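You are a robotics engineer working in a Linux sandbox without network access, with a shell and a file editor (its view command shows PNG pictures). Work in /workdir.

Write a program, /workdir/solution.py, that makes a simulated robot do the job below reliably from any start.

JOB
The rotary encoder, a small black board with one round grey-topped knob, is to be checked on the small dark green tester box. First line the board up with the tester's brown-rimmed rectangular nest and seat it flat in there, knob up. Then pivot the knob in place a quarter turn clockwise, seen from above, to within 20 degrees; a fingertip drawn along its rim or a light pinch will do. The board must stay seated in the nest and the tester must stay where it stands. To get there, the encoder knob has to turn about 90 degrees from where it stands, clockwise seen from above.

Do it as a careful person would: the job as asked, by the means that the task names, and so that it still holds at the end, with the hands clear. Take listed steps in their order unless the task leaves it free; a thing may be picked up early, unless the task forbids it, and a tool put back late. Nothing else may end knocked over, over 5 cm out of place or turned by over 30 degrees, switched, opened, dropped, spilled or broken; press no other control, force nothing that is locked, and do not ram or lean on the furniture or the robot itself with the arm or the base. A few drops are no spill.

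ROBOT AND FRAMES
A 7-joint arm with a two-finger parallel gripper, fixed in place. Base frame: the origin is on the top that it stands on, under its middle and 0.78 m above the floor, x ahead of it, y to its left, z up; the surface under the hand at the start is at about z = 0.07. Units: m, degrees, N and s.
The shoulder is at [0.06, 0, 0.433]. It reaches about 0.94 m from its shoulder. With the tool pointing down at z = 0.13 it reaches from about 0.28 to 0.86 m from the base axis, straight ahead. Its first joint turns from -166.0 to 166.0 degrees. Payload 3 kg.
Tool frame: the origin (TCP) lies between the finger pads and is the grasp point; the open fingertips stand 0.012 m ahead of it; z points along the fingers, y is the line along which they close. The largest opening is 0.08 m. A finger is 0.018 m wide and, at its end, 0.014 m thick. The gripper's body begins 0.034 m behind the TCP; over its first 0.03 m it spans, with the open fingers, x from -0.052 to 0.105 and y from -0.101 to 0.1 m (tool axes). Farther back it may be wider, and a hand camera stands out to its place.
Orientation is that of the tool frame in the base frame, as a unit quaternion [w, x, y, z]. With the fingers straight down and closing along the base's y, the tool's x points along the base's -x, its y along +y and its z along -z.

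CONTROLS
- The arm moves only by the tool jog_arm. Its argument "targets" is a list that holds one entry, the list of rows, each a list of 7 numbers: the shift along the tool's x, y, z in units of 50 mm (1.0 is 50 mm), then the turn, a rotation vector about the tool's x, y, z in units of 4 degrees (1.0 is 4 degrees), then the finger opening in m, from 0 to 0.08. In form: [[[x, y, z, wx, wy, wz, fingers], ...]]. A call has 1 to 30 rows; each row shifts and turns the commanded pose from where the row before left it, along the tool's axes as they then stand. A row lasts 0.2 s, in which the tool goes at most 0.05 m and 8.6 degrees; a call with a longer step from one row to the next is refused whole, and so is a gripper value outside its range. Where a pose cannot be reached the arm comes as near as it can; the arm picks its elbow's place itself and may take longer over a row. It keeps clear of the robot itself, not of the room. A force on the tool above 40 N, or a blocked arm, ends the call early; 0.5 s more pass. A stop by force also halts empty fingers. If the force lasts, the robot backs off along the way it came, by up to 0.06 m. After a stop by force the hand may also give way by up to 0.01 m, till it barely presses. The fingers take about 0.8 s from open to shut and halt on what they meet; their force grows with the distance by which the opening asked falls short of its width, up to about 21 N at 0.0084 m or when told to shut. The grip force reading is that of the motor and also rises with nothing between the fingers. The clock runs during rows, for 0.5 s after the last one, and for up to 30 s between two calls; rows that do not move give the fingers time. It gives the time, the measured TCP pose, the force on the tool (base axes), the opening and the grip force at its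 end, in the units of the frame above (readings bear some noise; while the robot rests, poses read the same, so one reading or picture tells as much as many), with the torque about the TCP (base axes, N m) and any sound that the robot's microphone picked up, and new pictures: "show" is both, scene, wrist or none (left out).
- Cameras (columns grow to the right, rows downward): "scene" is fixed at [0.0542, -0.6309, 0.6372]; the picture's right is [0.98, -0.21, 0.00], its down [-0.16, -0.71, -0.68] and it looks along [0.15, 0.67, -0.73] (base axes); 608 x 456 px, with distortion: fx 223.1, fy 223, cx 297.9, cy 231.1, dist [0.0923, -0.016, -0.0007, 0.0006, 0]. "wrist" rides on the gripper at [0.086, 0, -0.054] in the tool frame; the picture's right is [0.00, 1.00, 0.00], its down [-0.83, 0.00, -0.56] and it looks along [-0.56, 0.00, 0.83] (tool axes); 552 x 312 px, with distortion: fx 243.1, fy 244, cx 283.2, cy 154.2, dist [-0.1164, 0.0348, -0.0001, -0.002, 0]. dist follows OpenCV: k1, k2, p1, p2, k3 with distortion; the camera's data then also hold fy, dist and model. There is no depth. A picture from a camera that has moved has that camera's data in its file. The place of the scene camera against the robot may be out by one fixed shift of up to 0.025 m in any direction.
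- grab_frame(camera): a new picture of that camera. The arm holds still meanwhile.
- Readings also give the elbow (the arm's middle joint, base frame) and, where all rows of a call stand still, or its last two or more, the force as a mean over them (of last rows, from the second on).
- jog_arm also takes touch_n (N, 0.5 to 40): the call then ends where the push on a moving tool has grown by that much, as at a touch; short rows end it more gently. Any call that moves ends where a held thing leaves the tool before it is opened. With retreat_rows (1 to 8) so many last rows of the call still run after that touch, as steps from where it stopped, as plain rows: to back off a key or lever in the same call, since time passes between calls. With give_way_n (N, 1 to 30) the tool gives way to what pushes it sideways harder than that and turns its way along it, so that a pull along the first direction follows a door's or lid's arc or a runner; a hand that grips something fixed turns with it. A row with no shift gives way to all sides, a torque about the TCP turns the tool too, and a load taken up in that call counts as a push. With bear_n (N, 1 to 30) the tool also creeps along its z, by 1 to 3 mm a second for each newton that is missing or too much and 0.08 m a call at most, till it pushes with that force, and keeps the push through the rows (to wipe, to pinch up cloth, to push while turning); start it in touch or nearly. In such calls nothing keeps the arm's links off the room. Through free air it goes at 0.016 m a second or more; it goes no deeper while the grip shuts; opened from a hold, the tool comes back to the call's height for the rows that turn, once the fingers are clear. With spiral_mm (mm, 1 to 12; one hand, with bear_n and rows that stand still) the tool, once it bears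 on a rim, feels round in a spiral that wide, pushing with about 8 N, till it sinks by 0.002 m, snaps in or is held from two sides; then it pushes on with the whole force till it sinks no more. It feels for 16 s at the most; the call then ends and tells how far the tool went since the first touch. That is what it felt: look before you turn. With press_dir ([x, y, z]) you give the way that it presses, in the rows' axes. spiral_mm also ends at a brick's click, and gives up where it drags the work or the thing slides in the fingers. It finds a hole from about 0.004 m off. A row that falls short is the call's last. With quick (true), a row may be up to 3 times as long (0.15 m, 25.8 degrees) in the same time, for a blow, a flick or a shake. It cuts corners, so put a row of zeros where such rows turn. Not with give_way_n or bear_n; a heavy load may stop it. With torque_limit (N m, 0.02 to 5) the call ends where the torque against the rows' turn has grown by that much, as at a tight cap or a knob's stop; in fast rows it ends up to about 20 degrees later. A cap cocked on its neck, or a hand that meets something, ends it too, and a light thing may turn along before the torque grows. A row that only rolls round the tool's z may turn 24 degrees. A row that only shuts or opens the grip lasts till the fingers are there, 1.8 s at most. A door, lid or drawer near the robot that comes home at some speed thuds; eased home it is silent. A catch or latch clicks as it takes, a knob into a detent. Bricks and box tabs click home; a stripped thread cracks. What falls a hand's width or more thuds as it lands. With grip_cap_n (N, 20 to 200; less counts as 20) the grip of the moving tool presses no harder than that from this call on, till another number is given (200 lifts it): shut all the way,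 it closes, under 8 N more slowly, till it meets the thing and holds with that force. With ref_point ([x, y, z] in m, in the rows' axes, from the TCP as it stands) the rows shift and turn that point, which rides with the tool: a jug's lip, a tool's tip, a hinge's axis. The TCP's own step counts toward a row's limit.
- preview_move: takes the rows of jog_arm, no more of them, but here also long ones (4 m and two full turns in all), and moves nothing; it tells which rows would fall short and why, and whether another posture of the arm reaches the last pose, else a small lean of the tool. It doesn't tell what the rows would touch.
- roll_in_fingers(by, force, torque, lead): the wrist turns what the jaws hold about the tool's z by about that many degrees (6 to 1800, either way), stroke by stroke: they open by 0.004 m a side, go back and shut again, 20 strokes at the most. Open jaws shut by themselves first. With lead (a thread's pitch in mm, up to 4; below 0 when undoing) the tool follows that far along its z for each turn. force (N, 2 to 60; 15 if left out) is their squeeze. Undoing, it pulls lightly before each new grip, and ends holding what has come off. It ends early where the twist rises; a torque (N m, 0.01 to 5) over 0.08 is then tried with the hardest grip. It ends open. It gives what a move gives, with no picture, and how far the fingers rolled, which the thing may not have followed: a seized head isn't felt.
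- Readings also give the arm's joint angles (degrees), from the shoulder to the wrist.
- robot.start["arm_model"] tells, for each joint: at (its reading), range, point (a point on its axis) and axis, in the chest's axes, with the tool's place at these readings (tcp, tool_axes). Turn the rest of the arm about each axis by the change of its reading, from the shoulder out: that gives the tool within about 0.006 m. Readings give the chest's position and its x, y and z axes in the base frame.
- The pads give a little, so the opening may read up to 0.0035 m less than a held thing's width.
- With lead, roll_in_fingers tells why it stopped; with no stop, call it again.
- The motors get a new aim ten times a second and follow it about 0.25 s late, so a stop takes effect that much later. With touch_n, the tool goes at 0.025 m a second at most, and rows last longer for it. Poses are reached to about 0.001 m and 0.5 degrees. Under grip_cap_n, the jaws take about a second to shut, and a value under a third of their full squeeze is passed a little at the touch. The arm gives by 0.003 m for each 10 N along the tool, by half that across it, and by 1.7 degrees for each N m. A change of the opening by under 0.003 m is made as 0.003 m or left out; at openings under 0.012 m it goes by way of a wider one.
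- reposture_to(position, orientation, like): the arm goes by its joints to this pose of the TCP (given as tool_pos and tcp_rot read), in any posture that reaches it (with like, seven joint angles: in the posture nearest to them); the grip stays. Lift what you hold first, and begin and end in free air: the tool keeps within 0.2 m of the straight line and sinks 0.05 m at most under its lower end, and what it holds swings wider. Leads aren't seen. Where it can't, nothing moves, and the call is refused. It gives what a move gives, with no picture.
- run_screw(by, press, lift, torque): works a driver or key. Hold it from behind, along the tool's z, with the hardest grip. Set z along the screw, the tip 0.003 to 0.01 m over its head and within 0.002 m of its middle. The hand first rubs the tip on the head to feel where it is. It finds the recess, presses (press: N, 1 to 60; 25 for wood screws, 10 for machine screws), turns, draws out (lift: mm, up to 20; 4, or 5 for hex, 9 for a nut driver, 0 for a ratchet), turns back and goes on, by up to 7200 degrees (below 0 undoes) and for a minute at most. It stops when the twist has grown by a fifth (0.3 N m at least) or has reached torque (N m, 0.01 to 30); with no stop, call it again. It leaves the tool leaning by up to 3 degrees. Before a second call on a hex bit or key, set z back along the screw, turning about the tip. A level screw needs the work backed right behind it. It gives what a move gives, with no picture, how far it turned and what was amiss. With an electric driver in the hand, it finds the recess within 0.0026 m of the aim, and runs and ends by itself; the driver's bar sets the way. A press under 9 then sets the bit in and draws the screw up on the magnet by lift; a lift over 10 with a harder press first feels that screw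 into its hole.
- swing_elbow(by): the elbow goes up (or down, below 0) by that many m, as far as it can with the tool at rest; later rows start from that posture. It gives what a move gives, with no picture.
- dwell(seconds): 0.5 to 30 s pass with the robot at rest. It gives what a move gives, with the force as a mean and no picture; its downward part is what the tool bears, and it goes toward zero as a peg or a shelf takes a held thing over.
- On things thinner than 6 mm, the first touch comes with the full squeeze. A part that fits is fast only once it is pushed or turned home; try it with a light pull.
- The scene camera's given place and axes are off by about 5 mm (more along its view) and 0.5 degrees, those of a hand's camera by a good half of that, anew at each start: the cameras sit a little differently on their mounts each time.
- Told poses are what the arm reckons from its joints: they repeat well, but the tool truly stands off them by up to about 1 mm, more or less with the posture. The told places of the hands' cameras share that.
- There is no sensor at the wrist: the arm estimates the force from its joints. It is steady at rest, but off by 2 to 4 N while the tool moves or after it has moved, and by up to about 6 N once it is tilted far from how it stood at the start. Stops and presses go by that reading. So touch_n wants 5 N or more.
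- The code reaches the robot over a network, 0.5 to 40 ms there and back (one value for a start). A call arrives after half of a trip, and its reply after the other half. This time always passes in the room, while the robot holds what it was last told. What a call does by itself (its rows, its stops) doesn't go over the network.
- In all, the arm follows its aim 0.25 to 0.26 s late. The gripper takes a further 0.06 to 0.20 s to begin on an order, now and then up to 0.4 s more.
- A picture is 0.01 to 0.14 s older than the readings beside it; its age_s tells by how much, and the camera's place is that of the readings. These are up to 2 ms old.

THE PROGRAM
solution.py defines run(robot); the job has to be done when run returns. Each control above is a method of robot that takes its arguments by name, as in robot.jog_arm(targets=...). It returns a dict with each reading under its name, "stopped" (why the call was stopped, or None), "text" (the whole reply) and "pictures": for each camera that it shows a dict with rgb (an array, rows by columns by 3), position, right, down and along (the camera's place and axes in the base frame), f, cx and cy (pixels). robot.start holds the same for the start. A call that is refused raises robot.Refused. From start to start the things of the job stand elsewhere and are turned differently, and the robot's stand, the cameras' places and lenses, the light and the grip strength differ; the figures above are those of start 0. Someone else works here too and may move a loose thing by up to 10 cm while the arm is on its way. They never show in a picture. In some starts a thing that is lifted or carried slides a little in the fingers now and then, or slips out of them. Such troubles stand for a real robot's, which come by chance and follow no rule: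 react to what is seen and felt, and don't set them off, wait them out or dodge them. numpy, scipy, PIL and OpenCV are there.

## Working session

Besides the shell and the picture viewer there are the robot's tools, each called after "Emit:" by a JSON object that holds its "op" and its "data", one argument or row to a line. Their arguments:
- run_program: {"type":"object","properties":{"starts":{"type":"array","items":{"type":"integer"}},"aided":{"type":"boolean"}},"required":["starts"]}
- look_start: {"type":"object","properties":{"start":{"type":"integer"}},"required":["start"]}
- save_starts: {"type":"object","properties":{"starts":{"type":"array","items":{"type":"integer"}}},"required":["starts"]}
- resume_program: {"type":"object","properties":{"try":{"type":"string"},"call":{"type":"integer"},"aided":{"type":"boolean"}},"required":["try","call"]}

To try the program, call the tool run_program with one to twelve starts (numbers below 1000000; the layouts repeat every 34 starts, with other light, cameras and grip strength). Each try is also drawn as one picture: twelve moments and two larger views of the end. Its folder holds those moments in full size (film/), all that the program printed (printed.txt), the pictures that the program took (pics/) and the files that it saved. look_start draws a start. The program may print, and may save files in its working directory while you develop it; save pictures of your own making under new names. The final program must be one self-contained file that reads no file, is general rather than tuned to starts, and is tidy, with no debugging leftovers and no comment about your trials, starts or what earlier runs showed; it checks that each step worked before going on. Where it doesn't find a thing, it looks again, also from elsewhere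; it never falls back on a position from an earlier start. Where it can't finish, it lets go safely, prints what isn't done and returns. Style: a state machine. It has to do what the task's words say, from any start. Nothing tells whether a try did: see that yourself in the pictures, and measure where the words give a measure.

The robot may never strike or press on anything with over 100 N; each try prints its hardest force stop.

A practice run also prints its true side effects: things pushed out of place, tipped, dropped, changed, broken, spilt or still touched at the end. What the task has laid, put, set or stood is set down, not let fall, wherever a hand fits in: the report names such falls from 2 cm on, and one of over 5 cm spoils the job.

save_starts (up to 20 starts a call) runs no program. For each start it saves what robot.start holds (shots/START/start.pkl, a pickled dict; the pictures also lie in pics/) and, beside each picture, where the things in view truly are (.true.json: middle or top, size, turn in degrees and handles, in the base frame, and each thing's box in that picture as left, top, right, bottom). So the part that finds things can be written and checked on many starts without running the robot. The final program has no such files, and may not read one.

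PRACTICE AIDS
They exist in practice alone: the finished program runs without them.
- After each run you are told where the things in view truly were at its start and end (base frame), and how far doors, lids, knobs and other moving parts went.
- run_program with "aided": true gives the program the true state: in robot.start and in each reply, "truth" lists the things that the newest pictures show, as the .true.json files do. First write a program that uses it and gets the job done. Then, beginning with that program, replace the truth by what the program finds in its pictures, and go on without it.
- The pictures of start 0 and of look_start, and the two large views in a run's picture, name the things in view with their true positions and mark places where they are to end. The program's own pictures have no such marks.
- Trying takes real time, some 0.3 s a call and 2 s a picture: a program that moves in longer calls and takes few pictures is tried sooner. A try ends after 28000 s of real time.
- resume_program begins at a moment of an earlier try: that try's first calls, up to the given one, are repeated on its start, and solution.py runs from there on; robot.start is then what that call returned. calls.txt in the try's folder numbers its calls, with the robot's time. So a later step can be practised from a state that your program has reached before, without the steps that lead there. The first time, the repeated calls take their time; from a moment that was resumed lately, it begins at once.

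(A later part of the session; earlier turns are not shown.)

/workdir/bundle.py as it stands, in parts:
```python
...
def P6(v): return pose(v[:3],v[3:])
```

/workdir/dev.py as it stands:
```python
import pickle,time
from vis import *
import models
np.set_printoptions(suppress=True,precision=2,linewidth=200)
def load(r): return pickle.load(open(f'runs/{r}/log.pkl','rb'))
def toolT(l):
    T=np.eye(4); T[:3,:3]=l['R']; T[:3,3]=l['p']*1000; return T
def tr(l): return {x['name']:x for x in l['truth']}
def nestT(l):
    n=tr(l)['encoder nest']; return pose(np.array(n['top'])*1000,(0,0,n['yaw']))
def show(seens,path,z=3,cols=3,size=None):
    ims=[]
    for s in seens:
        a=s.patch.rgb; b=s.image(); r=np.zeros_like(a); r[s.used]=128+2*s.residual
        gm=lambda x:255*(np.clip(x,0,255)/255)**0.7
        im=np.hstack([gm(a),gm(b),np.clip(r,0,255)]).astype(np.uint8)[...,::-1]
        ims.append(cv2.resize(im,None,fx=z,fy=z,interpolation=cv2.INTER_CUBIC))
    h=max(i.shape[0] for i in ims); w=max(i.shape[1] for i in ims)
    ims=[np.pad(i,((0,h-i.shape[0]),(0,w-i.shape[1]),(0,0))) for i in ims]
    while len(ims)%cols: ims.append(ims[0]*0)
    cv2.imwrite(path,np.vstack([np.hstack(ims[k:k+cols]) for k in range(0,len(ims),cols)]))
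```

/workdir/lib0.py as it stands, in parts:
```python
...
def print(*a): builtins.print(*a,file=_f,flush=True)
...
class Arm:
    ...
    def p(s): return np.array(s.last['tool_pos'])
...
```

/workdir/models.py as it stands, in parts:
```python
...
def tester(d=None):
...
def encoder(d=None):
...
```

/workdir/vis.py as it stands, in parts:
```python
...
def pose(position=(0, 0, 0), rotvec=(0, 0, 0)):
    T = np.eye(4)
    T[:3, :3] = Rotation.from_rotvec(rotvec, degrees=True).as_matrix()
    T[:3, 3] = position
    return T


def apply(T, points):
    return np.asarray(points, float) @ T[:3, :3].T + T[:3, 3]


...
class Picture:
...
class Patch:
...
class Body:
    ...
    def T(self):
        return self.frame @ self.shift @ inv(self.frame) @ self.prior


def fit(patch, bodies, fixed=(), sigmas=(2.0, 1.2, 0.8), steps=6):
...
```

View /workdir/view/z.png

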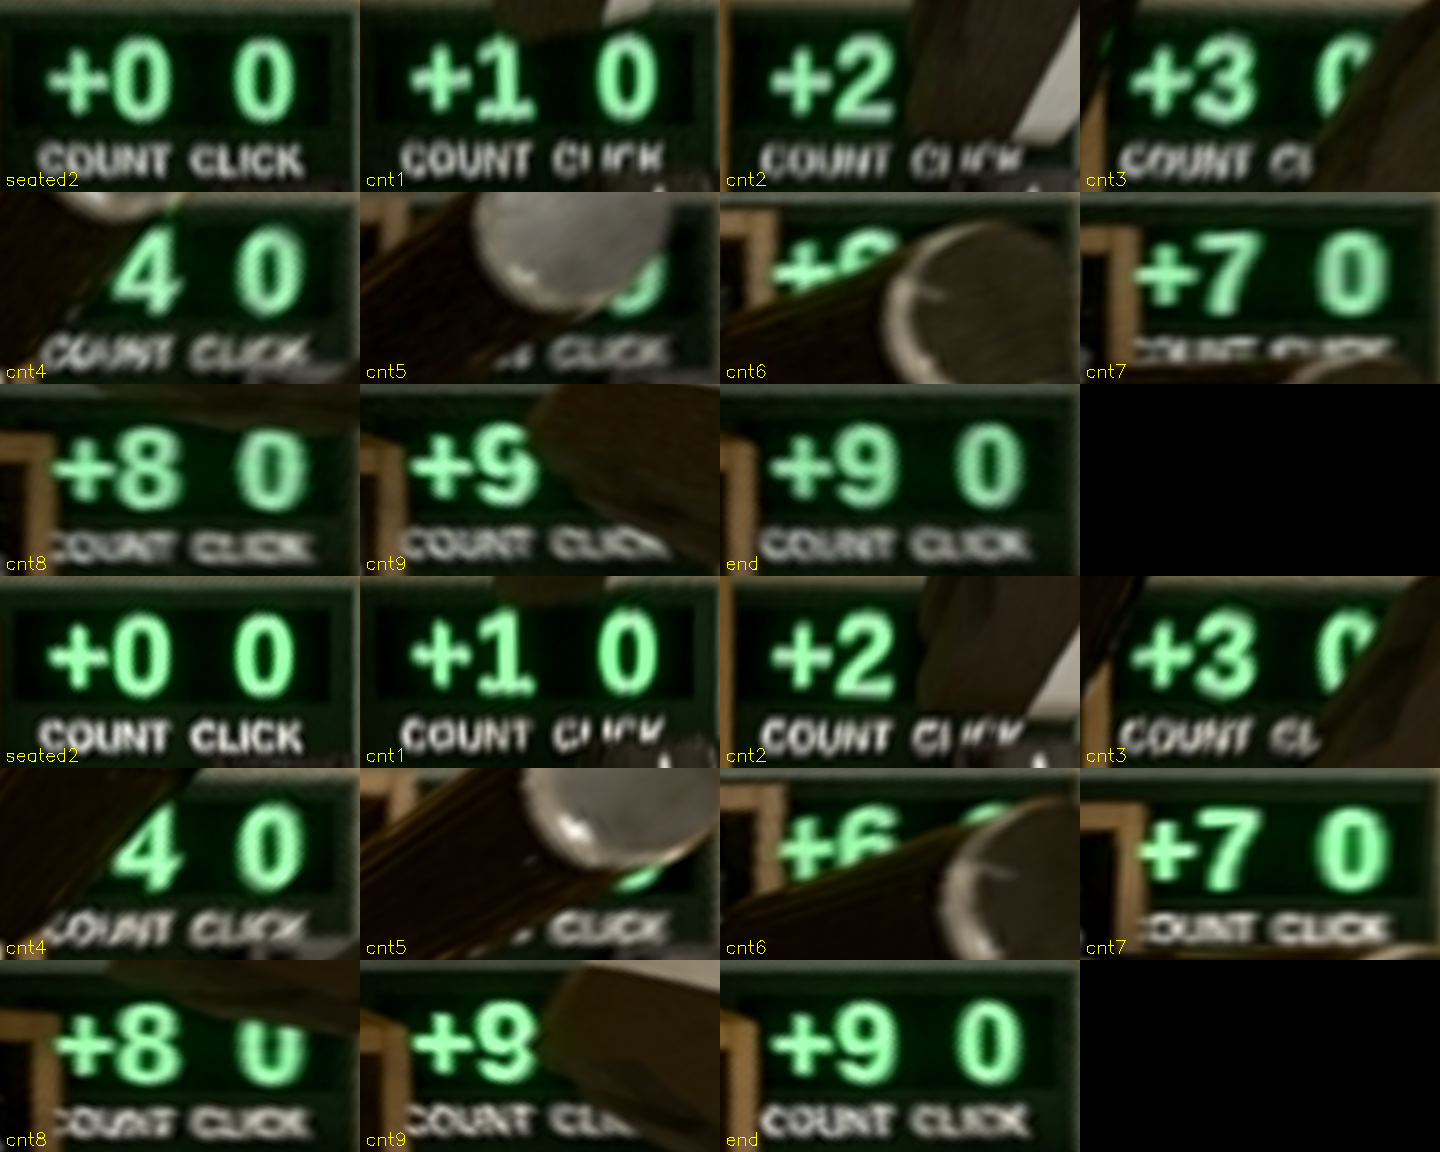

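```bash
cd /workdir && grep -A50 '^fine' runs/006_start9/dbg.txt | grep cmd; grep ' t ' runs/006_start9/dbg.txt | cut -c1-230 | sed -n '1,26p'; python - <<'E'
import pickle
s=pickle.load(open('shots/1/start.pkl','rb'))
for k,v in s.items():
    if k not in('pictures','text','arm_model'): print(k,v)
print({k:(v if k!='rgb' else v.shape) for k,v in s['pictures']['wrist'].items()})
print(s['arm_model'])
E
```

```text
   cmd [ 0.35197 -0.53991  0.128  ] p [ 0.3515 -0.5403  0.1271]
   cmd [ 0.35227 -0.53991  0.128  ] p [ 0.3515 -0.5403  0.1271]
   cmd [ 0.35257 -0.53991  0.128  ] p [ 0.3525 -0.5401  0.127 ]
   cmd [ 0.35287 -0.53991  0.128  ] p [ 0.3524 -0.5401  0.127 ]
   cmd [ 0.35257 -0.53991  0.128  ] p [ 0.3524 -0.5401  0.127 ]
   cmd [ 0.35227 -0.53991  0.128  ] p [ 0.3524 -0.5401  0.127 ]
   cmd [ 0.35197 -0.53991  0.128  ] p [ 0.3515 -0.5405  0.1268]
   cmd [ 0.35167 -0.53991  0.128  ] p [ 0.3516 -0.5405  0.1269]
   cmd [ 0.35167 -0.53961  0.128  ] p [ 0.3516 -0.5405  0.1268]
   cmd [ 0.35167 -0.53931  0.128  ] p [ 0.3516 -0.5405  0.1268]
   cmd [ 0.35167 -0.53901  0.128  ] p [ 0.3513 -0.5394  0.1269]
   cmd [ 0.35167 -0.53871  0.128  ] p [ 0.3513 -0.5394  0.1269]
   cmd [ 0.35167 -0.53901  0.128  ] p [ 0.3513 -0.5394  0.1269]
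   cmd [ 0.35167 -0.53931  0.128  ] p [ 0.3513 -0.5394  0.1269]
   cmd [ 0.35167 -0.53961  0.128  ] p [ 0.3515 -0.5405  0.1269]
   cmd [ 0.35167 -0.53991  0.128  ] p [ 0.3514 -0.5404  0.1268]
   cmd [ 0.35167 -0.53991  0.1283 ] p [ 0.3514 -0.5403  0.1278]
   cmd [ 0.35167 -0.53991  0.1286 ] p [ 0.3515 -0.5404  0.1277]
   cmd [ 0.35167 -0.53991  0.1289 ] p [ 0.3515 -0.5404  0.1277]
   cmd [ 0.35167 -0.53991  0.1292 ] p [ 0.3515 -0.5403  0.1287]
   cmd [ 0.35167 -0.53991  0.1289 ] p [ 0.3516 -0.5403  0.1286]
   cmd [ 0.35167 -0.53991  0.1286 ] p [ 0.3514 -0.5406  0.1274]
   cmd [ 0.35167 -0.53991  0.1283 ] p [ 0.3513 -0.5406  0.1275]
   cmd [ 0.35167 -0.53991  0.128  ] p [ 0.3513 -0.5406  0.1274]
 t 4.1 err [-1.3 -0.7 -0.2] [-0.26 -0.02  0.03] F [0.8, 2.0, -0.7] [-0.3, 0.09, 0.04] w 0.08 0.1 q [-80.5, 26.0, 19.9, 113.1, -12.4, 43.0, -8.4] el [0.122, -0.2011, 0.683] {}
 t 6.8 err [-0.8 -0.5 -0.3] [-0.06  0.1   0.16] F [-0.3, 1.3, 0.1] [-0.02, -0.11, 0.1] w 0.08 0.0 q [-66.1, 38.0, 3.5, 109.7, -3.9, 32.4, 56.7] el [0.1701, -0.2349, 0.631] {}
 t 9.4 err [-0.1 -0.2 -0.4] [0.16 0.03 0.11] F [-0.4, 2.0, 1.4] [-0.4, 0.16, -0.12] w 0.08 0.0 q [-73.7, 39.7, 12.2, 107.8, -14.4, 34.0, 19.5] el [0.1511, -0.2479, 0.625] {}
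 t 11.4 err [-0.7  0.2 -0.8] [ 0.11 -0.03 -0.06] F [0.3, 0.4, 0.5] [-0.08, 0.08, 0.2] w 0.08 0.1 q [-80.2, 40.8, 19.9, 108.2, -22.9, 34.9, -19.3] el [0.133, -0.2558, 0.622] {}
 t 13.3 err [-0.8 -0.5 -0.5] [-0.17  0.32 -0.3 ] F [0.6, 1.1, -0.4] [-0.1, -0.07, 0.12] w 0.08 0.1 q [-87.8, 42.1, 28.1, 109.4, -32.4, 36.7, -57.8] el [0.109, -0.2641, 0.6189] {}
 t 15.2 err [-0.5 -0.8 -0.4] [ 0.04  0.16 -0.16] F [1.3, 1.3, -0.7] [-0.05, 0.17, -0.12] w 0.08 0.0 q [-96.0, 43.9, 36.0, 111.4, -41.4, 38.2, -97.2] el [0.0801, -0.271, 0.6141] {}
 t 17.1 err [-0.9  0.  -0.6] [-0.16 -0.03 -0.21] F [-0.3, 1.7, 0.6] [-0.16, -0.03, 0.12] w 0.08 0.0 q [-103.5, 46.9, 42.7, 112.2, -49.1, 41.2, -138.7] el [0.0509, -0.2781, 0.605] {}
 t 22.2 err [-0.2 -0.1 -1.5] [0.06 0.25 0.08] F [-1.7, 0.8, 0.7] [-0.18, -0.27, 0.04] w 0.08 0.0 q [-70.9, 54.3, 16.3, 76.5, -18.7, 76.8, -3.0] el [0.1811, -0.279, 0.5531] {}
 t 23.5 err [ 0.3  0.1 -0.1] [ 0.1  -0.05 -0.19] F [1.0, 0.8, 0.8] [-0.15, 0.03, -0.06] w 0.08 0.1 q [-80.7, 31.8, 19.8, 112.9, -17.0, 38.0, 6.4] el [0.1251, -0.225, 0.661] {}
 t 24.8 err [-0.2 -0.6 -0.4] [-0.19  0.13  0.09] F [0.8, 2.2, 0.4] [-0.1, 0.08, 0.0] w 0.08 0.0 q [-90.0, 34.4, 15.7, 107.4, -13.5, 40.2, 3.5] el [0.082, -0.244, 0.649] {}
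 t 27.1 err [ 0.6 -0.6 -0.6] [0.   0.   0.14] F [0.1, 1.2, 1.5] [-0.29, 0.08, 0.14] w 0.08 0.0 q [-77.2, 43.1, 2.1, 105.2, -2.8, 31.8, 56.9] el [0.1239, -0.2678, 0.6069] {}
 t 29.1 err [-0.3 -1.2  0. ] [ 0.33 -0.15 -0.39] F [0.6, 1.5, -0.6] [-0.13, 0.01, 0.03] w 0.08 0.0 q [-85.9, 43.8, 10.9, 104.9, -14.5, 32.6, 18.9] el [0.0949, -0.275, 0.6051] {}
 t 31.0 err [-0.6 -0.8 -0.4] [0.25 0.03 0.03] F [0.8, 1.2, 1.3] [-0.14, 0.08, 0.01] w 0.08 0.0 q [-94.1, 45.4, 19.3, 104.4, -25.1, 34.2, -19.1] el [0.067, -0.2811, 0.599] {}
 t 32.9 err [ 0.4 -0.6 -0.2] [-0.23 -0.01 -0.12] F [-0.8, 0.6, -0.3] [0.08, 0.05, 0.0] w 0.08 0.0 q [-100.6, 47.7, 26.5, 103.4, -33.2, 37.1, -59.7] el [0.0439, -0.2851, 0.591] {}
 t 34.8 err [-0.5 -0.6 -0.5] [-0.15  0.31 -0.01] F [0.7, 1.3, -0.2] [-0.11, 0.03, 0.02] w 0.08 0.0 q [-107.0, 50.6, 33.5, 102.8, -42.3, 39.7, -99.4] el [0.0191, -0.289, 0.5812] {}
 t 36.8 err [-0.5 -0.4 -0.6] [-0.24 -0.09 -0.22] F [0.7, 1.6, -0.6] [-0.09, 0.02, 0.01] w 0.08 0.0 q [-112.5, 54.2, 40.2, 101.9, -49.8, 43.6, -140.9] el [-0.0031, -0.291, 0.5669] {}
 t 42.1 err [ 0.4 -0.1 -0.6] [ 0.17 -0.01  0.06] F [-0.5, 2.5, 1.1] [-0.23, -0.06, 0.27] w 0.08 0.0 q [-79.4, 69.1, 13.8, 52.0, -18.6, 90.1, -6.0] el [0.1389, -0.315, 0.4711] {}
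 t 43.6 err [ 0.4  0.2 -0.1] [ 0.2  -0.11 -0.21] F [0.8, 1.4, 0.8] [-0.11, -0.01, 0.11] w 0.08 0.1 q [-94.8, 35.1, 20.9, 107.5, -18.6, 40.5, -3.4] el [0.069, -0.246, 0.647] {}
 t 46.8 err [ 0.  -0.6 -0.5] [ 0.06  0.25 -0.18] F [0.5, 1.3, 0.9] [-0.31, 0.04, 0.2] w 0.0499 0.1 q [-107.0, 44.7, 34.0, 105.1, -36.7, 41.5, -79.5] el [0.0249, -0.273, 0.61] {}
 t 47.8 err [ 0.4 -0.1 -0.4] [ 0.08  0.14 -0.07] F [1.1, 1.9, -0.2] [-0.16, 0.0, 0.14] w 0.0499 0.0 q [-104.5, 49.0, 30.8, 103.4, -38.7, 38.5, -78.2] el [0.029, -0.2859, 0.587] {}
 t 48.9 err [ 0.2 -0.5 -1.3] [ 0.08  0.14 -0.07] F [0.9, 0.9, -0.1] [-0.23, -0.02, 0.2] w 0.0499 0.1 q [-103.3, 51.5, 29.1, 102.0, -39.7, 37.0, -77.7] el [0.0318, -0.2941, 0.5731] {}
 t 50.0 err [ 0.  -0.5 -0.5] [ 0.06  0.25 -0.07] F [0.9, 1.2, -0.1] [-0.17, 0.01, 0.11] w 0.0139 24.2 q [-103.3, 51.4, 29.1, 102.1, -39.7, 37.0, -77.8] el [0.032, -0.2931, 0.5742] {'mean force': [0.69, 1.09, -0.06]}
 t 51.3 err [-0.3 -0.5 -0.9] [-0.03  0.11 -0.07] F [0.7, 1.6, -0.4] [-0.21, 0.17, 0.06] w 0.0139 24.0 q [-106.0, 47.7, 32.5, 104.0, -38.7, 39.9, -78.3] el [0.0248, -0.2821, 0.594] {}
 t 54.0 err [-0.4  0.  -1. ] [ 0.11 -0.04 -0.33] F [0.4, 1.3, -0.1] [-0.15, -0.08, 0.05] w 0.0139 24.3 q [-83.0, 39.6, 21.2, 110.9, -24.6, 34.0, -0.8] el [0.121, -0.2548, 0.6281] {}
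 t 54.9 err [ 0.3 -0.2 -1.1] [ 0.11 -0.04 -0.33] F [-0.6, 1.2, 1.2] [-0.11, -0.06, 0.15] w 0.0139 23.8 q [-82.0, 41.7, 20.1, 110.1, -25.4, 32.6, -0.3] el [0.125, -0.2619, 0.617] {}
 t 55.6 err [-0.5 -0.4 -0.9] [ 0.11 -0.04 -0.33] F [-0.6, 0.9, 1.0] [-0.07, -0.14, 0.14] w 0.0139 24.5 q [-82.1, 41.7, 20.1, 110.1, -25.3, 32.6, -0.4] el [0.125, -0.2621, 0.618] {}
stopped None
time_s 0.0
tool_pos [0.4359, -0.1732, 0.3945]
tcp_rot [-0.001, 0.001, 1.0, 0.001]
wrist_force [0.0, 0.0, 0.0]
ft_torque [0.0, 0.0, 0.0]
gripper_width 0.0801
grip_force 0.1
joint angles [-10.3, -21.3, -14.1, 146.1, -6.1, 54.9, -19.8]
elbow [0.017, -0.0129, 0.7571]
chest position [0.0, 0.0, 0.433]
chest axes [[1.0, 0.0, 0.0], [0.0, 1.0, 0.0], [0.0, 0.0, 1.0]]
{'position': array([ 0.3504, -0.1743,  0.4489]), 'right': array([0.0026, 1.    , 0.002 ]), 'down': array([ 0.8297, -0.0033,  0.5583]), 'along': array([ 5.583e-01,  2.000e-04, -8.297e-01]), 'f': 243.1, 'cx': 283.2, 'cy': 154.2, 'fy': 244.0, 'dist': array([-1.164e-01,  3.480e-02, -1.000e-04, -2.000e-03,  0.000e+00]), 'model': 'radial', 'age_s': 0.045, 'rgb': (312, 552, 3)}
{'at': [-10.28, -21.26, -14.09, 146.08, -6.12, 54.89, -19.8], 'range': [[-164.0, 164.0], [-99.0, 99.0], [-164.0, 164.0], [6.0, 174.0], [-164.0, 164.0], [-33.0, 179.0], [-209.0, 119.0]], 'point': [[0.06, 0.0, 0.0], [0.06, 0.0, 0.0], [-0.0527, 0.0205, 0.2945], [0.017, -0.0126, 0.3235], [0.3535, -0.1436, 0.1689], [0.3535, -0.1436, 0.1689], [0.436, -0.1734, 0.0617]], 'axis': [[0.0, 0.0, 1.0], [0.1785, 0.9839, 0.0], [-0.3568, 0.0647, 0.9319], [0.3964, 0.9138, 0.0883], [0.7681, -0.2775, -0.5771], [0.3405, 0.9402, 0.0012], [-0.0018, 0.0019, -1.0]], 'slides': [False, False, False, False, False, False, False], 'tcp': [0.4359, -0.1732, -0.0383], 'tool_axes': [[-1.0, 0.0019, 0.0019], [0.0019, 1.0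, 0.0019], [-0.0018, 0.0019, -1.0]]}
```

```bash
cd /workdir && python - <<'E'
import json
for t in json.load(open('shots/1/pics/000_scene.true.json')):
    if 'enc' in t['name'] or 'test' in t['name']: print(t)
E
cat > t7.py <<'E'
from dev import *
from bundle import P6
tb=pickle.load(open('tb.pkl','rb')); M=models.tester(); E=models.encoder()
acc={}; seens=[]
for r in ('006_start1','006_start5','006_start9','003_start0'):
  for i,l in enumerate(load(r)):
    if l['pic']['rgb'].shape[0]!=312: continue
    pic=Picture(l['pic']); pic.T=pic.T@P6(tb['cam',r]); t=tr(l)
    if l['tag'] in('T','n_top','n_0','n_90'): m=M; T=nestT(l)
    elif l['tag'] in('E','e_lo','e_0','e_90','e_180','e_45'): m=E; T=pose([*(np.array(t['encoder knob']['centre'][:2])*1000),70],(0,0,t['rotary encoder']['yaw']))
    else: continue
    b=Body(m,T,[2,2,.5,.1,.1,1]); p=Patch(pic,apply(T,m.points),12)
    s=fit(p,[b],sigmas=(1.5,0.8),steps=3)
    if m is E: seens.append(s)
    g=np.median(p.rgb[s.cover[...,0]>0.99],0)
    for n,c,a in zip(m.names,s.colours[1:],s.basis.sum(0)):
        if a>3: acc.setdefault((m is E,n[0]),[]).append(c/g*[170,130,80])
    acc.setdefault((0,'ground'),[]).append(g)
for k,v in sorted(acc.items()): print(k,np.median(v,0).round(),np.std(v,0).round())
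show(seens[8:16],'view/z.png',4,2)
E
python t7.py
```

```text
(False, 'bevel') [71. 76. 49.] [26. 24. 23.]
(False, 'case') [48. 49. 16.] [20. 14. 13.]
(False, 'floor') [ 9. 16.  2.] [4. 3. 1.]
(False, 'gold') [239. 184.  81.] [45. 48. 49.]
(0, 'ground') [131. 104.  68.] [13. 11. 10.]
(False, 'panel') [12. 21.  5.] [5. 3. 1.]
(False, 'rim') [161. 115.  56.] [16. 14. 13.]
(False, 'riminner') [49. 26. -1.] [20. 13.  5.]
(False, 'rimwall') [85. 51.  6.] [35. 22. 12.]
(False, '~switch') [60. 41. 40.] [2. 0. 2.]
(False, '~text') [107. 103.  78.] [12. 11. 10.]
(False, '~window') [22. 58. 19.] [12. 11. 10.]
(True, 'base') [19. 64. 31.] [18. 22. 16.]
(True, 'bush') [69. 59. 41.] [37. 35. 33.]
(True, 'can') [68. 48. 14.] [34. 26. 18.]
(True, 'cap') [97. 87. 67.] [53. 51. 50.]
(True, 'edge') [80. 58. 10.] [20. 20. 18.]
(True, 'header') [18. 13.  2.] [27. 25. 20.]
(True, 'hole') [37. 23.  8.] [19. 19. 21.]
(True, 'knob') [23. 11. -0.] [8. 4. 1.]
(True, 'leg') [197. 177. 126.] [40. 37. 37.]
(True, 'lid') [125. 104.  72.] [22. 20. 18.]
(True, 'line') [113. 100.  73.] [18. 16. 16.]
(True, 'pcb') [8. 8. 9.] [7. 6. 4.]
(True, 'pin') [225. 212. 188.] [59. 59. 60.]
(True, 'print') [52. 50. 44.] [17. 16. 14.]
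(True, 'rim') [172. 148. 110.] [36. 36. 39.]
(True, 'ring') [160. 150. 129.] [38. 37. 40.]Traceback (most recent call last):
  File "<stdin>", line 3, in <module>
TypeError: string indices must be integers, not 'str'
```

View /workdir/view/z.png

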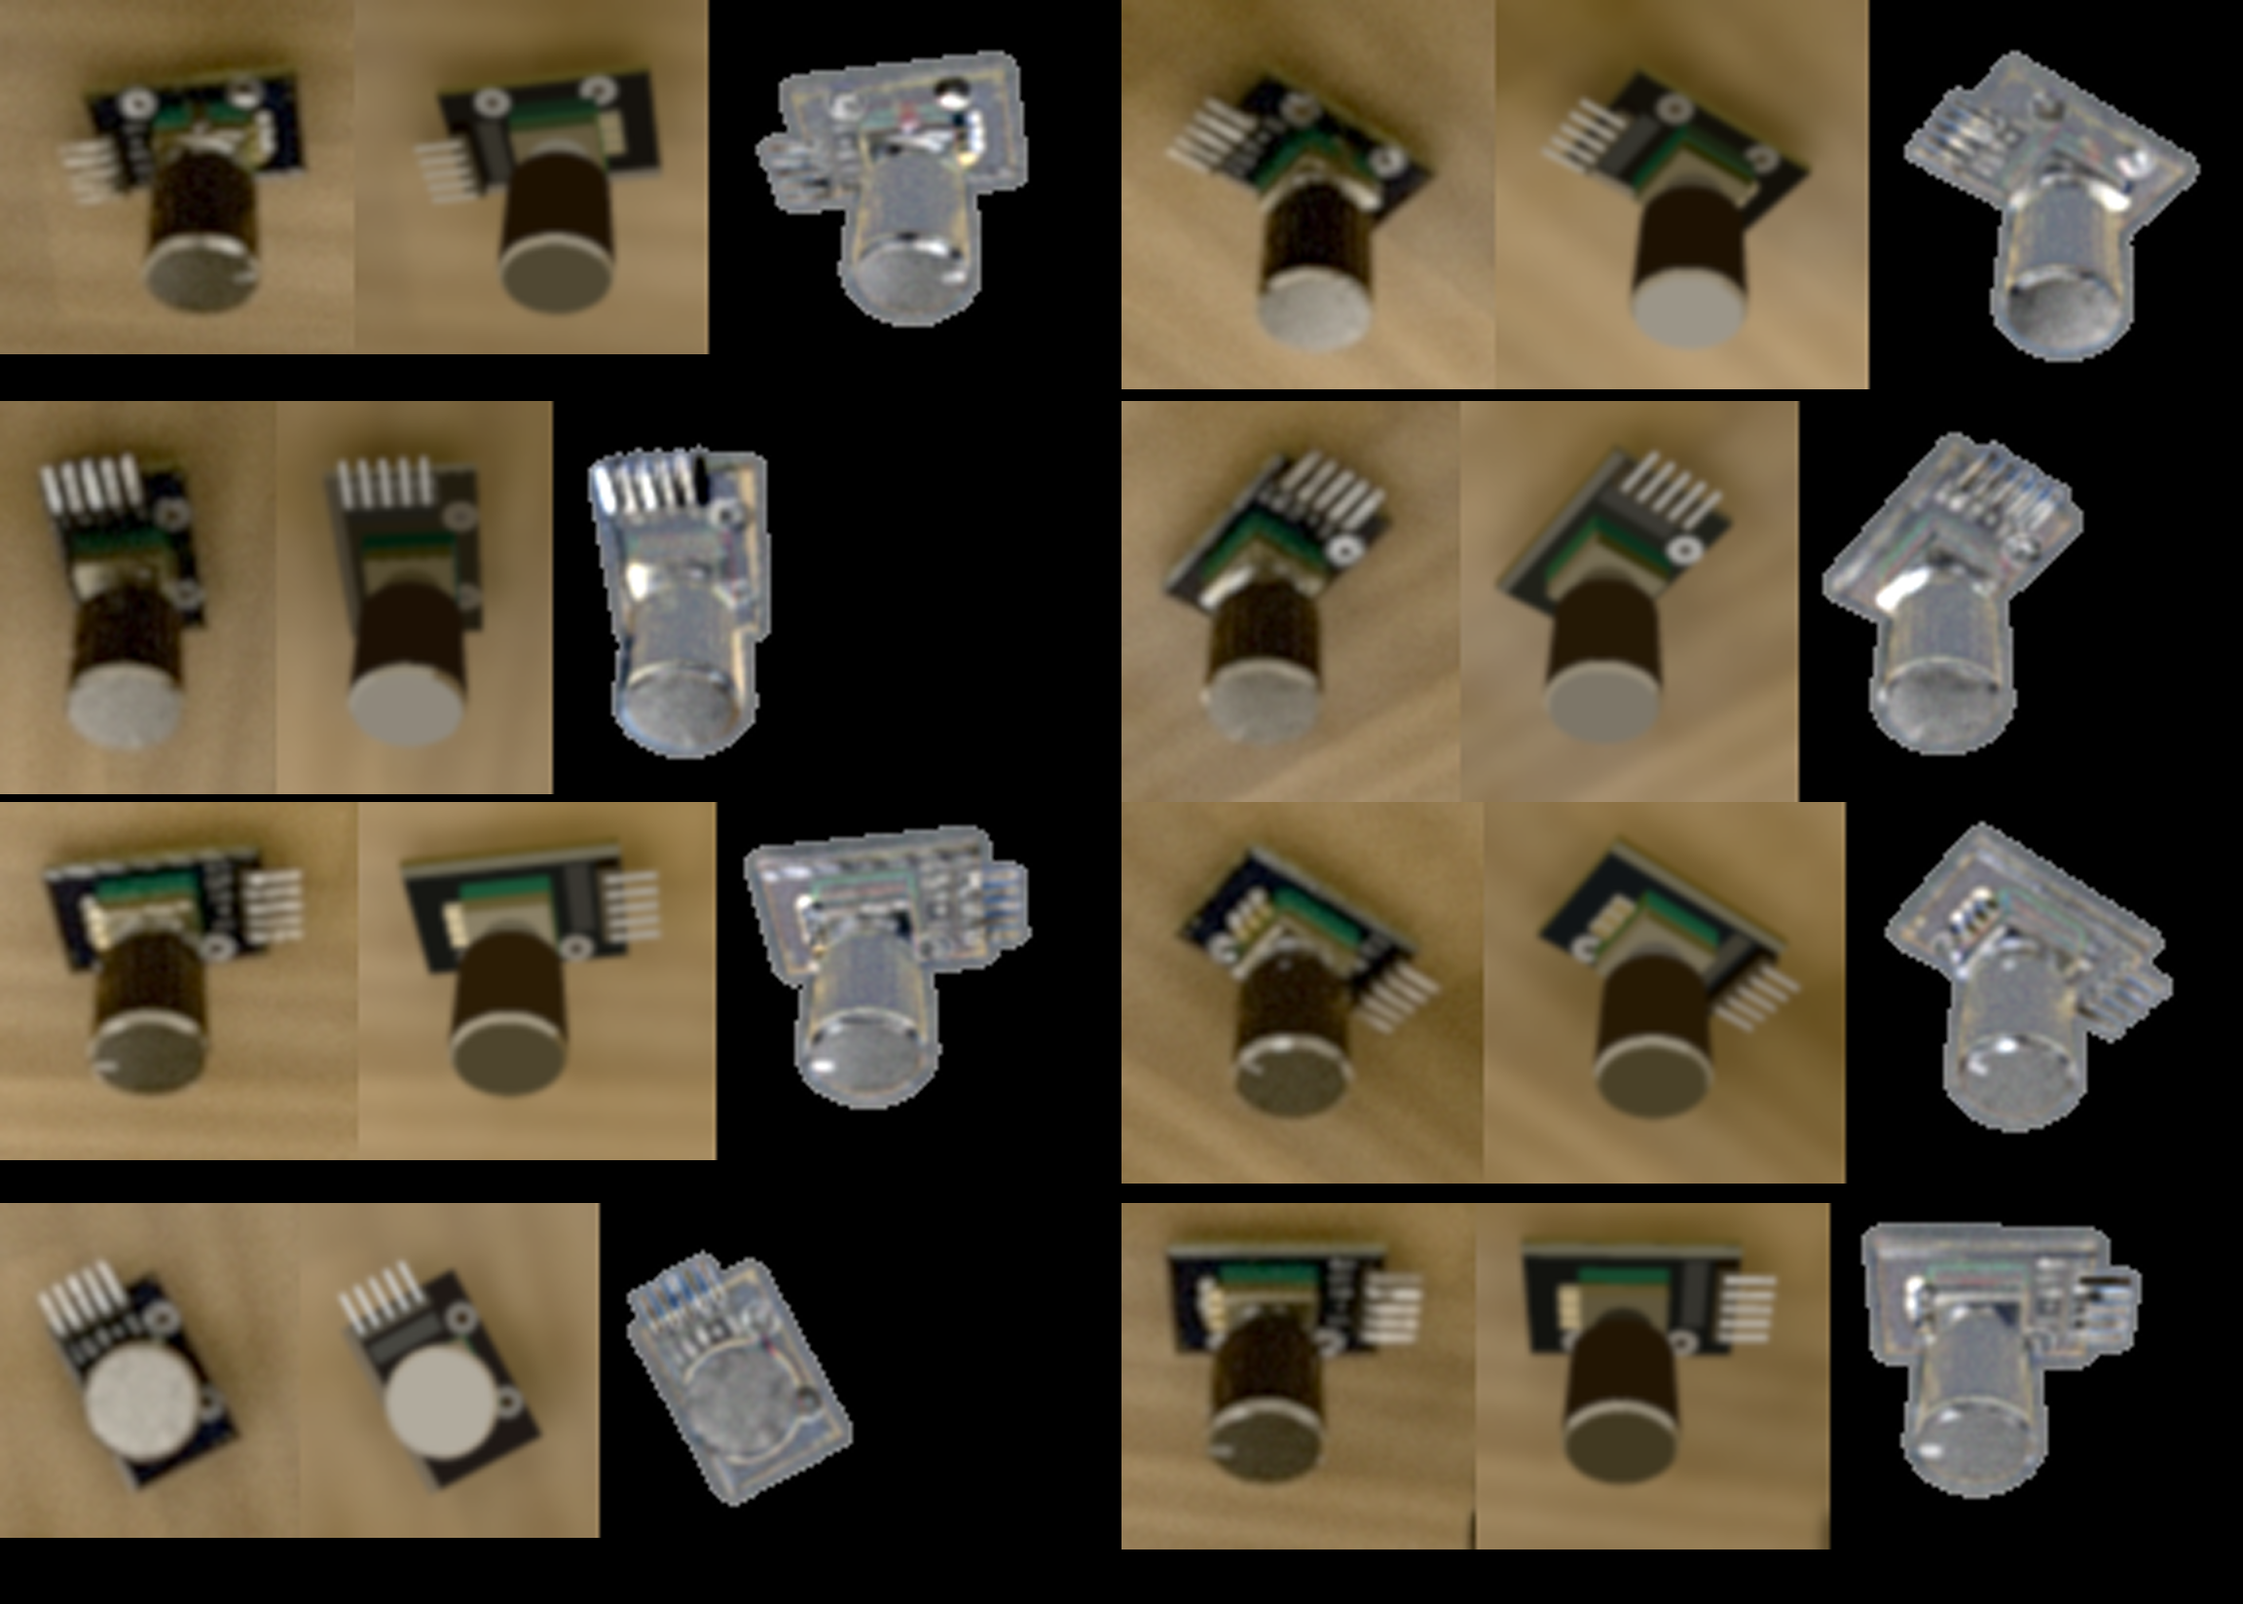

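```bash
cd /workdir && python - <<'E'
import json
d=json.load(open('shots/1/pics/000_scene.true.json'))
print(type(d),list(d)[:6])
for t in (d.get('things') or d.get('truth') or []):
    if 'enc' in t['name'] or 'test' in t['name']: print(t)
E
```

```text
<class 'dict'> ['time_s', 'things']
{'name': 'rotary encoder', 'centre': [0.232, -0.49, 0.077], 'size': [0.019, 0.034, 0.015], 'yaw': -11.0, 'tilt': 0, 'foot_top_z': [0.07, 0.085], 'box': [296, 378, 312, 393]}
{'name': 'encoder nest', 'top': [0.345, -0.529, 0.09], 'size': [0.021, 0.037], 'yaw': -45.0}
{'name': 'encoder knob', 'centre': [0.231, -0.493, 0.093], 'handles': [[0.231, -0.493, 0.094]], 'moves': 'turns', 'axis': [0.0, 0.0, -1.0], 'pivot': [0.231, -0.493, 0.07], 'now': 0.0, 'shut_open': [0.0, 360.0], 'box': [301, 378, 308, 388]}
```

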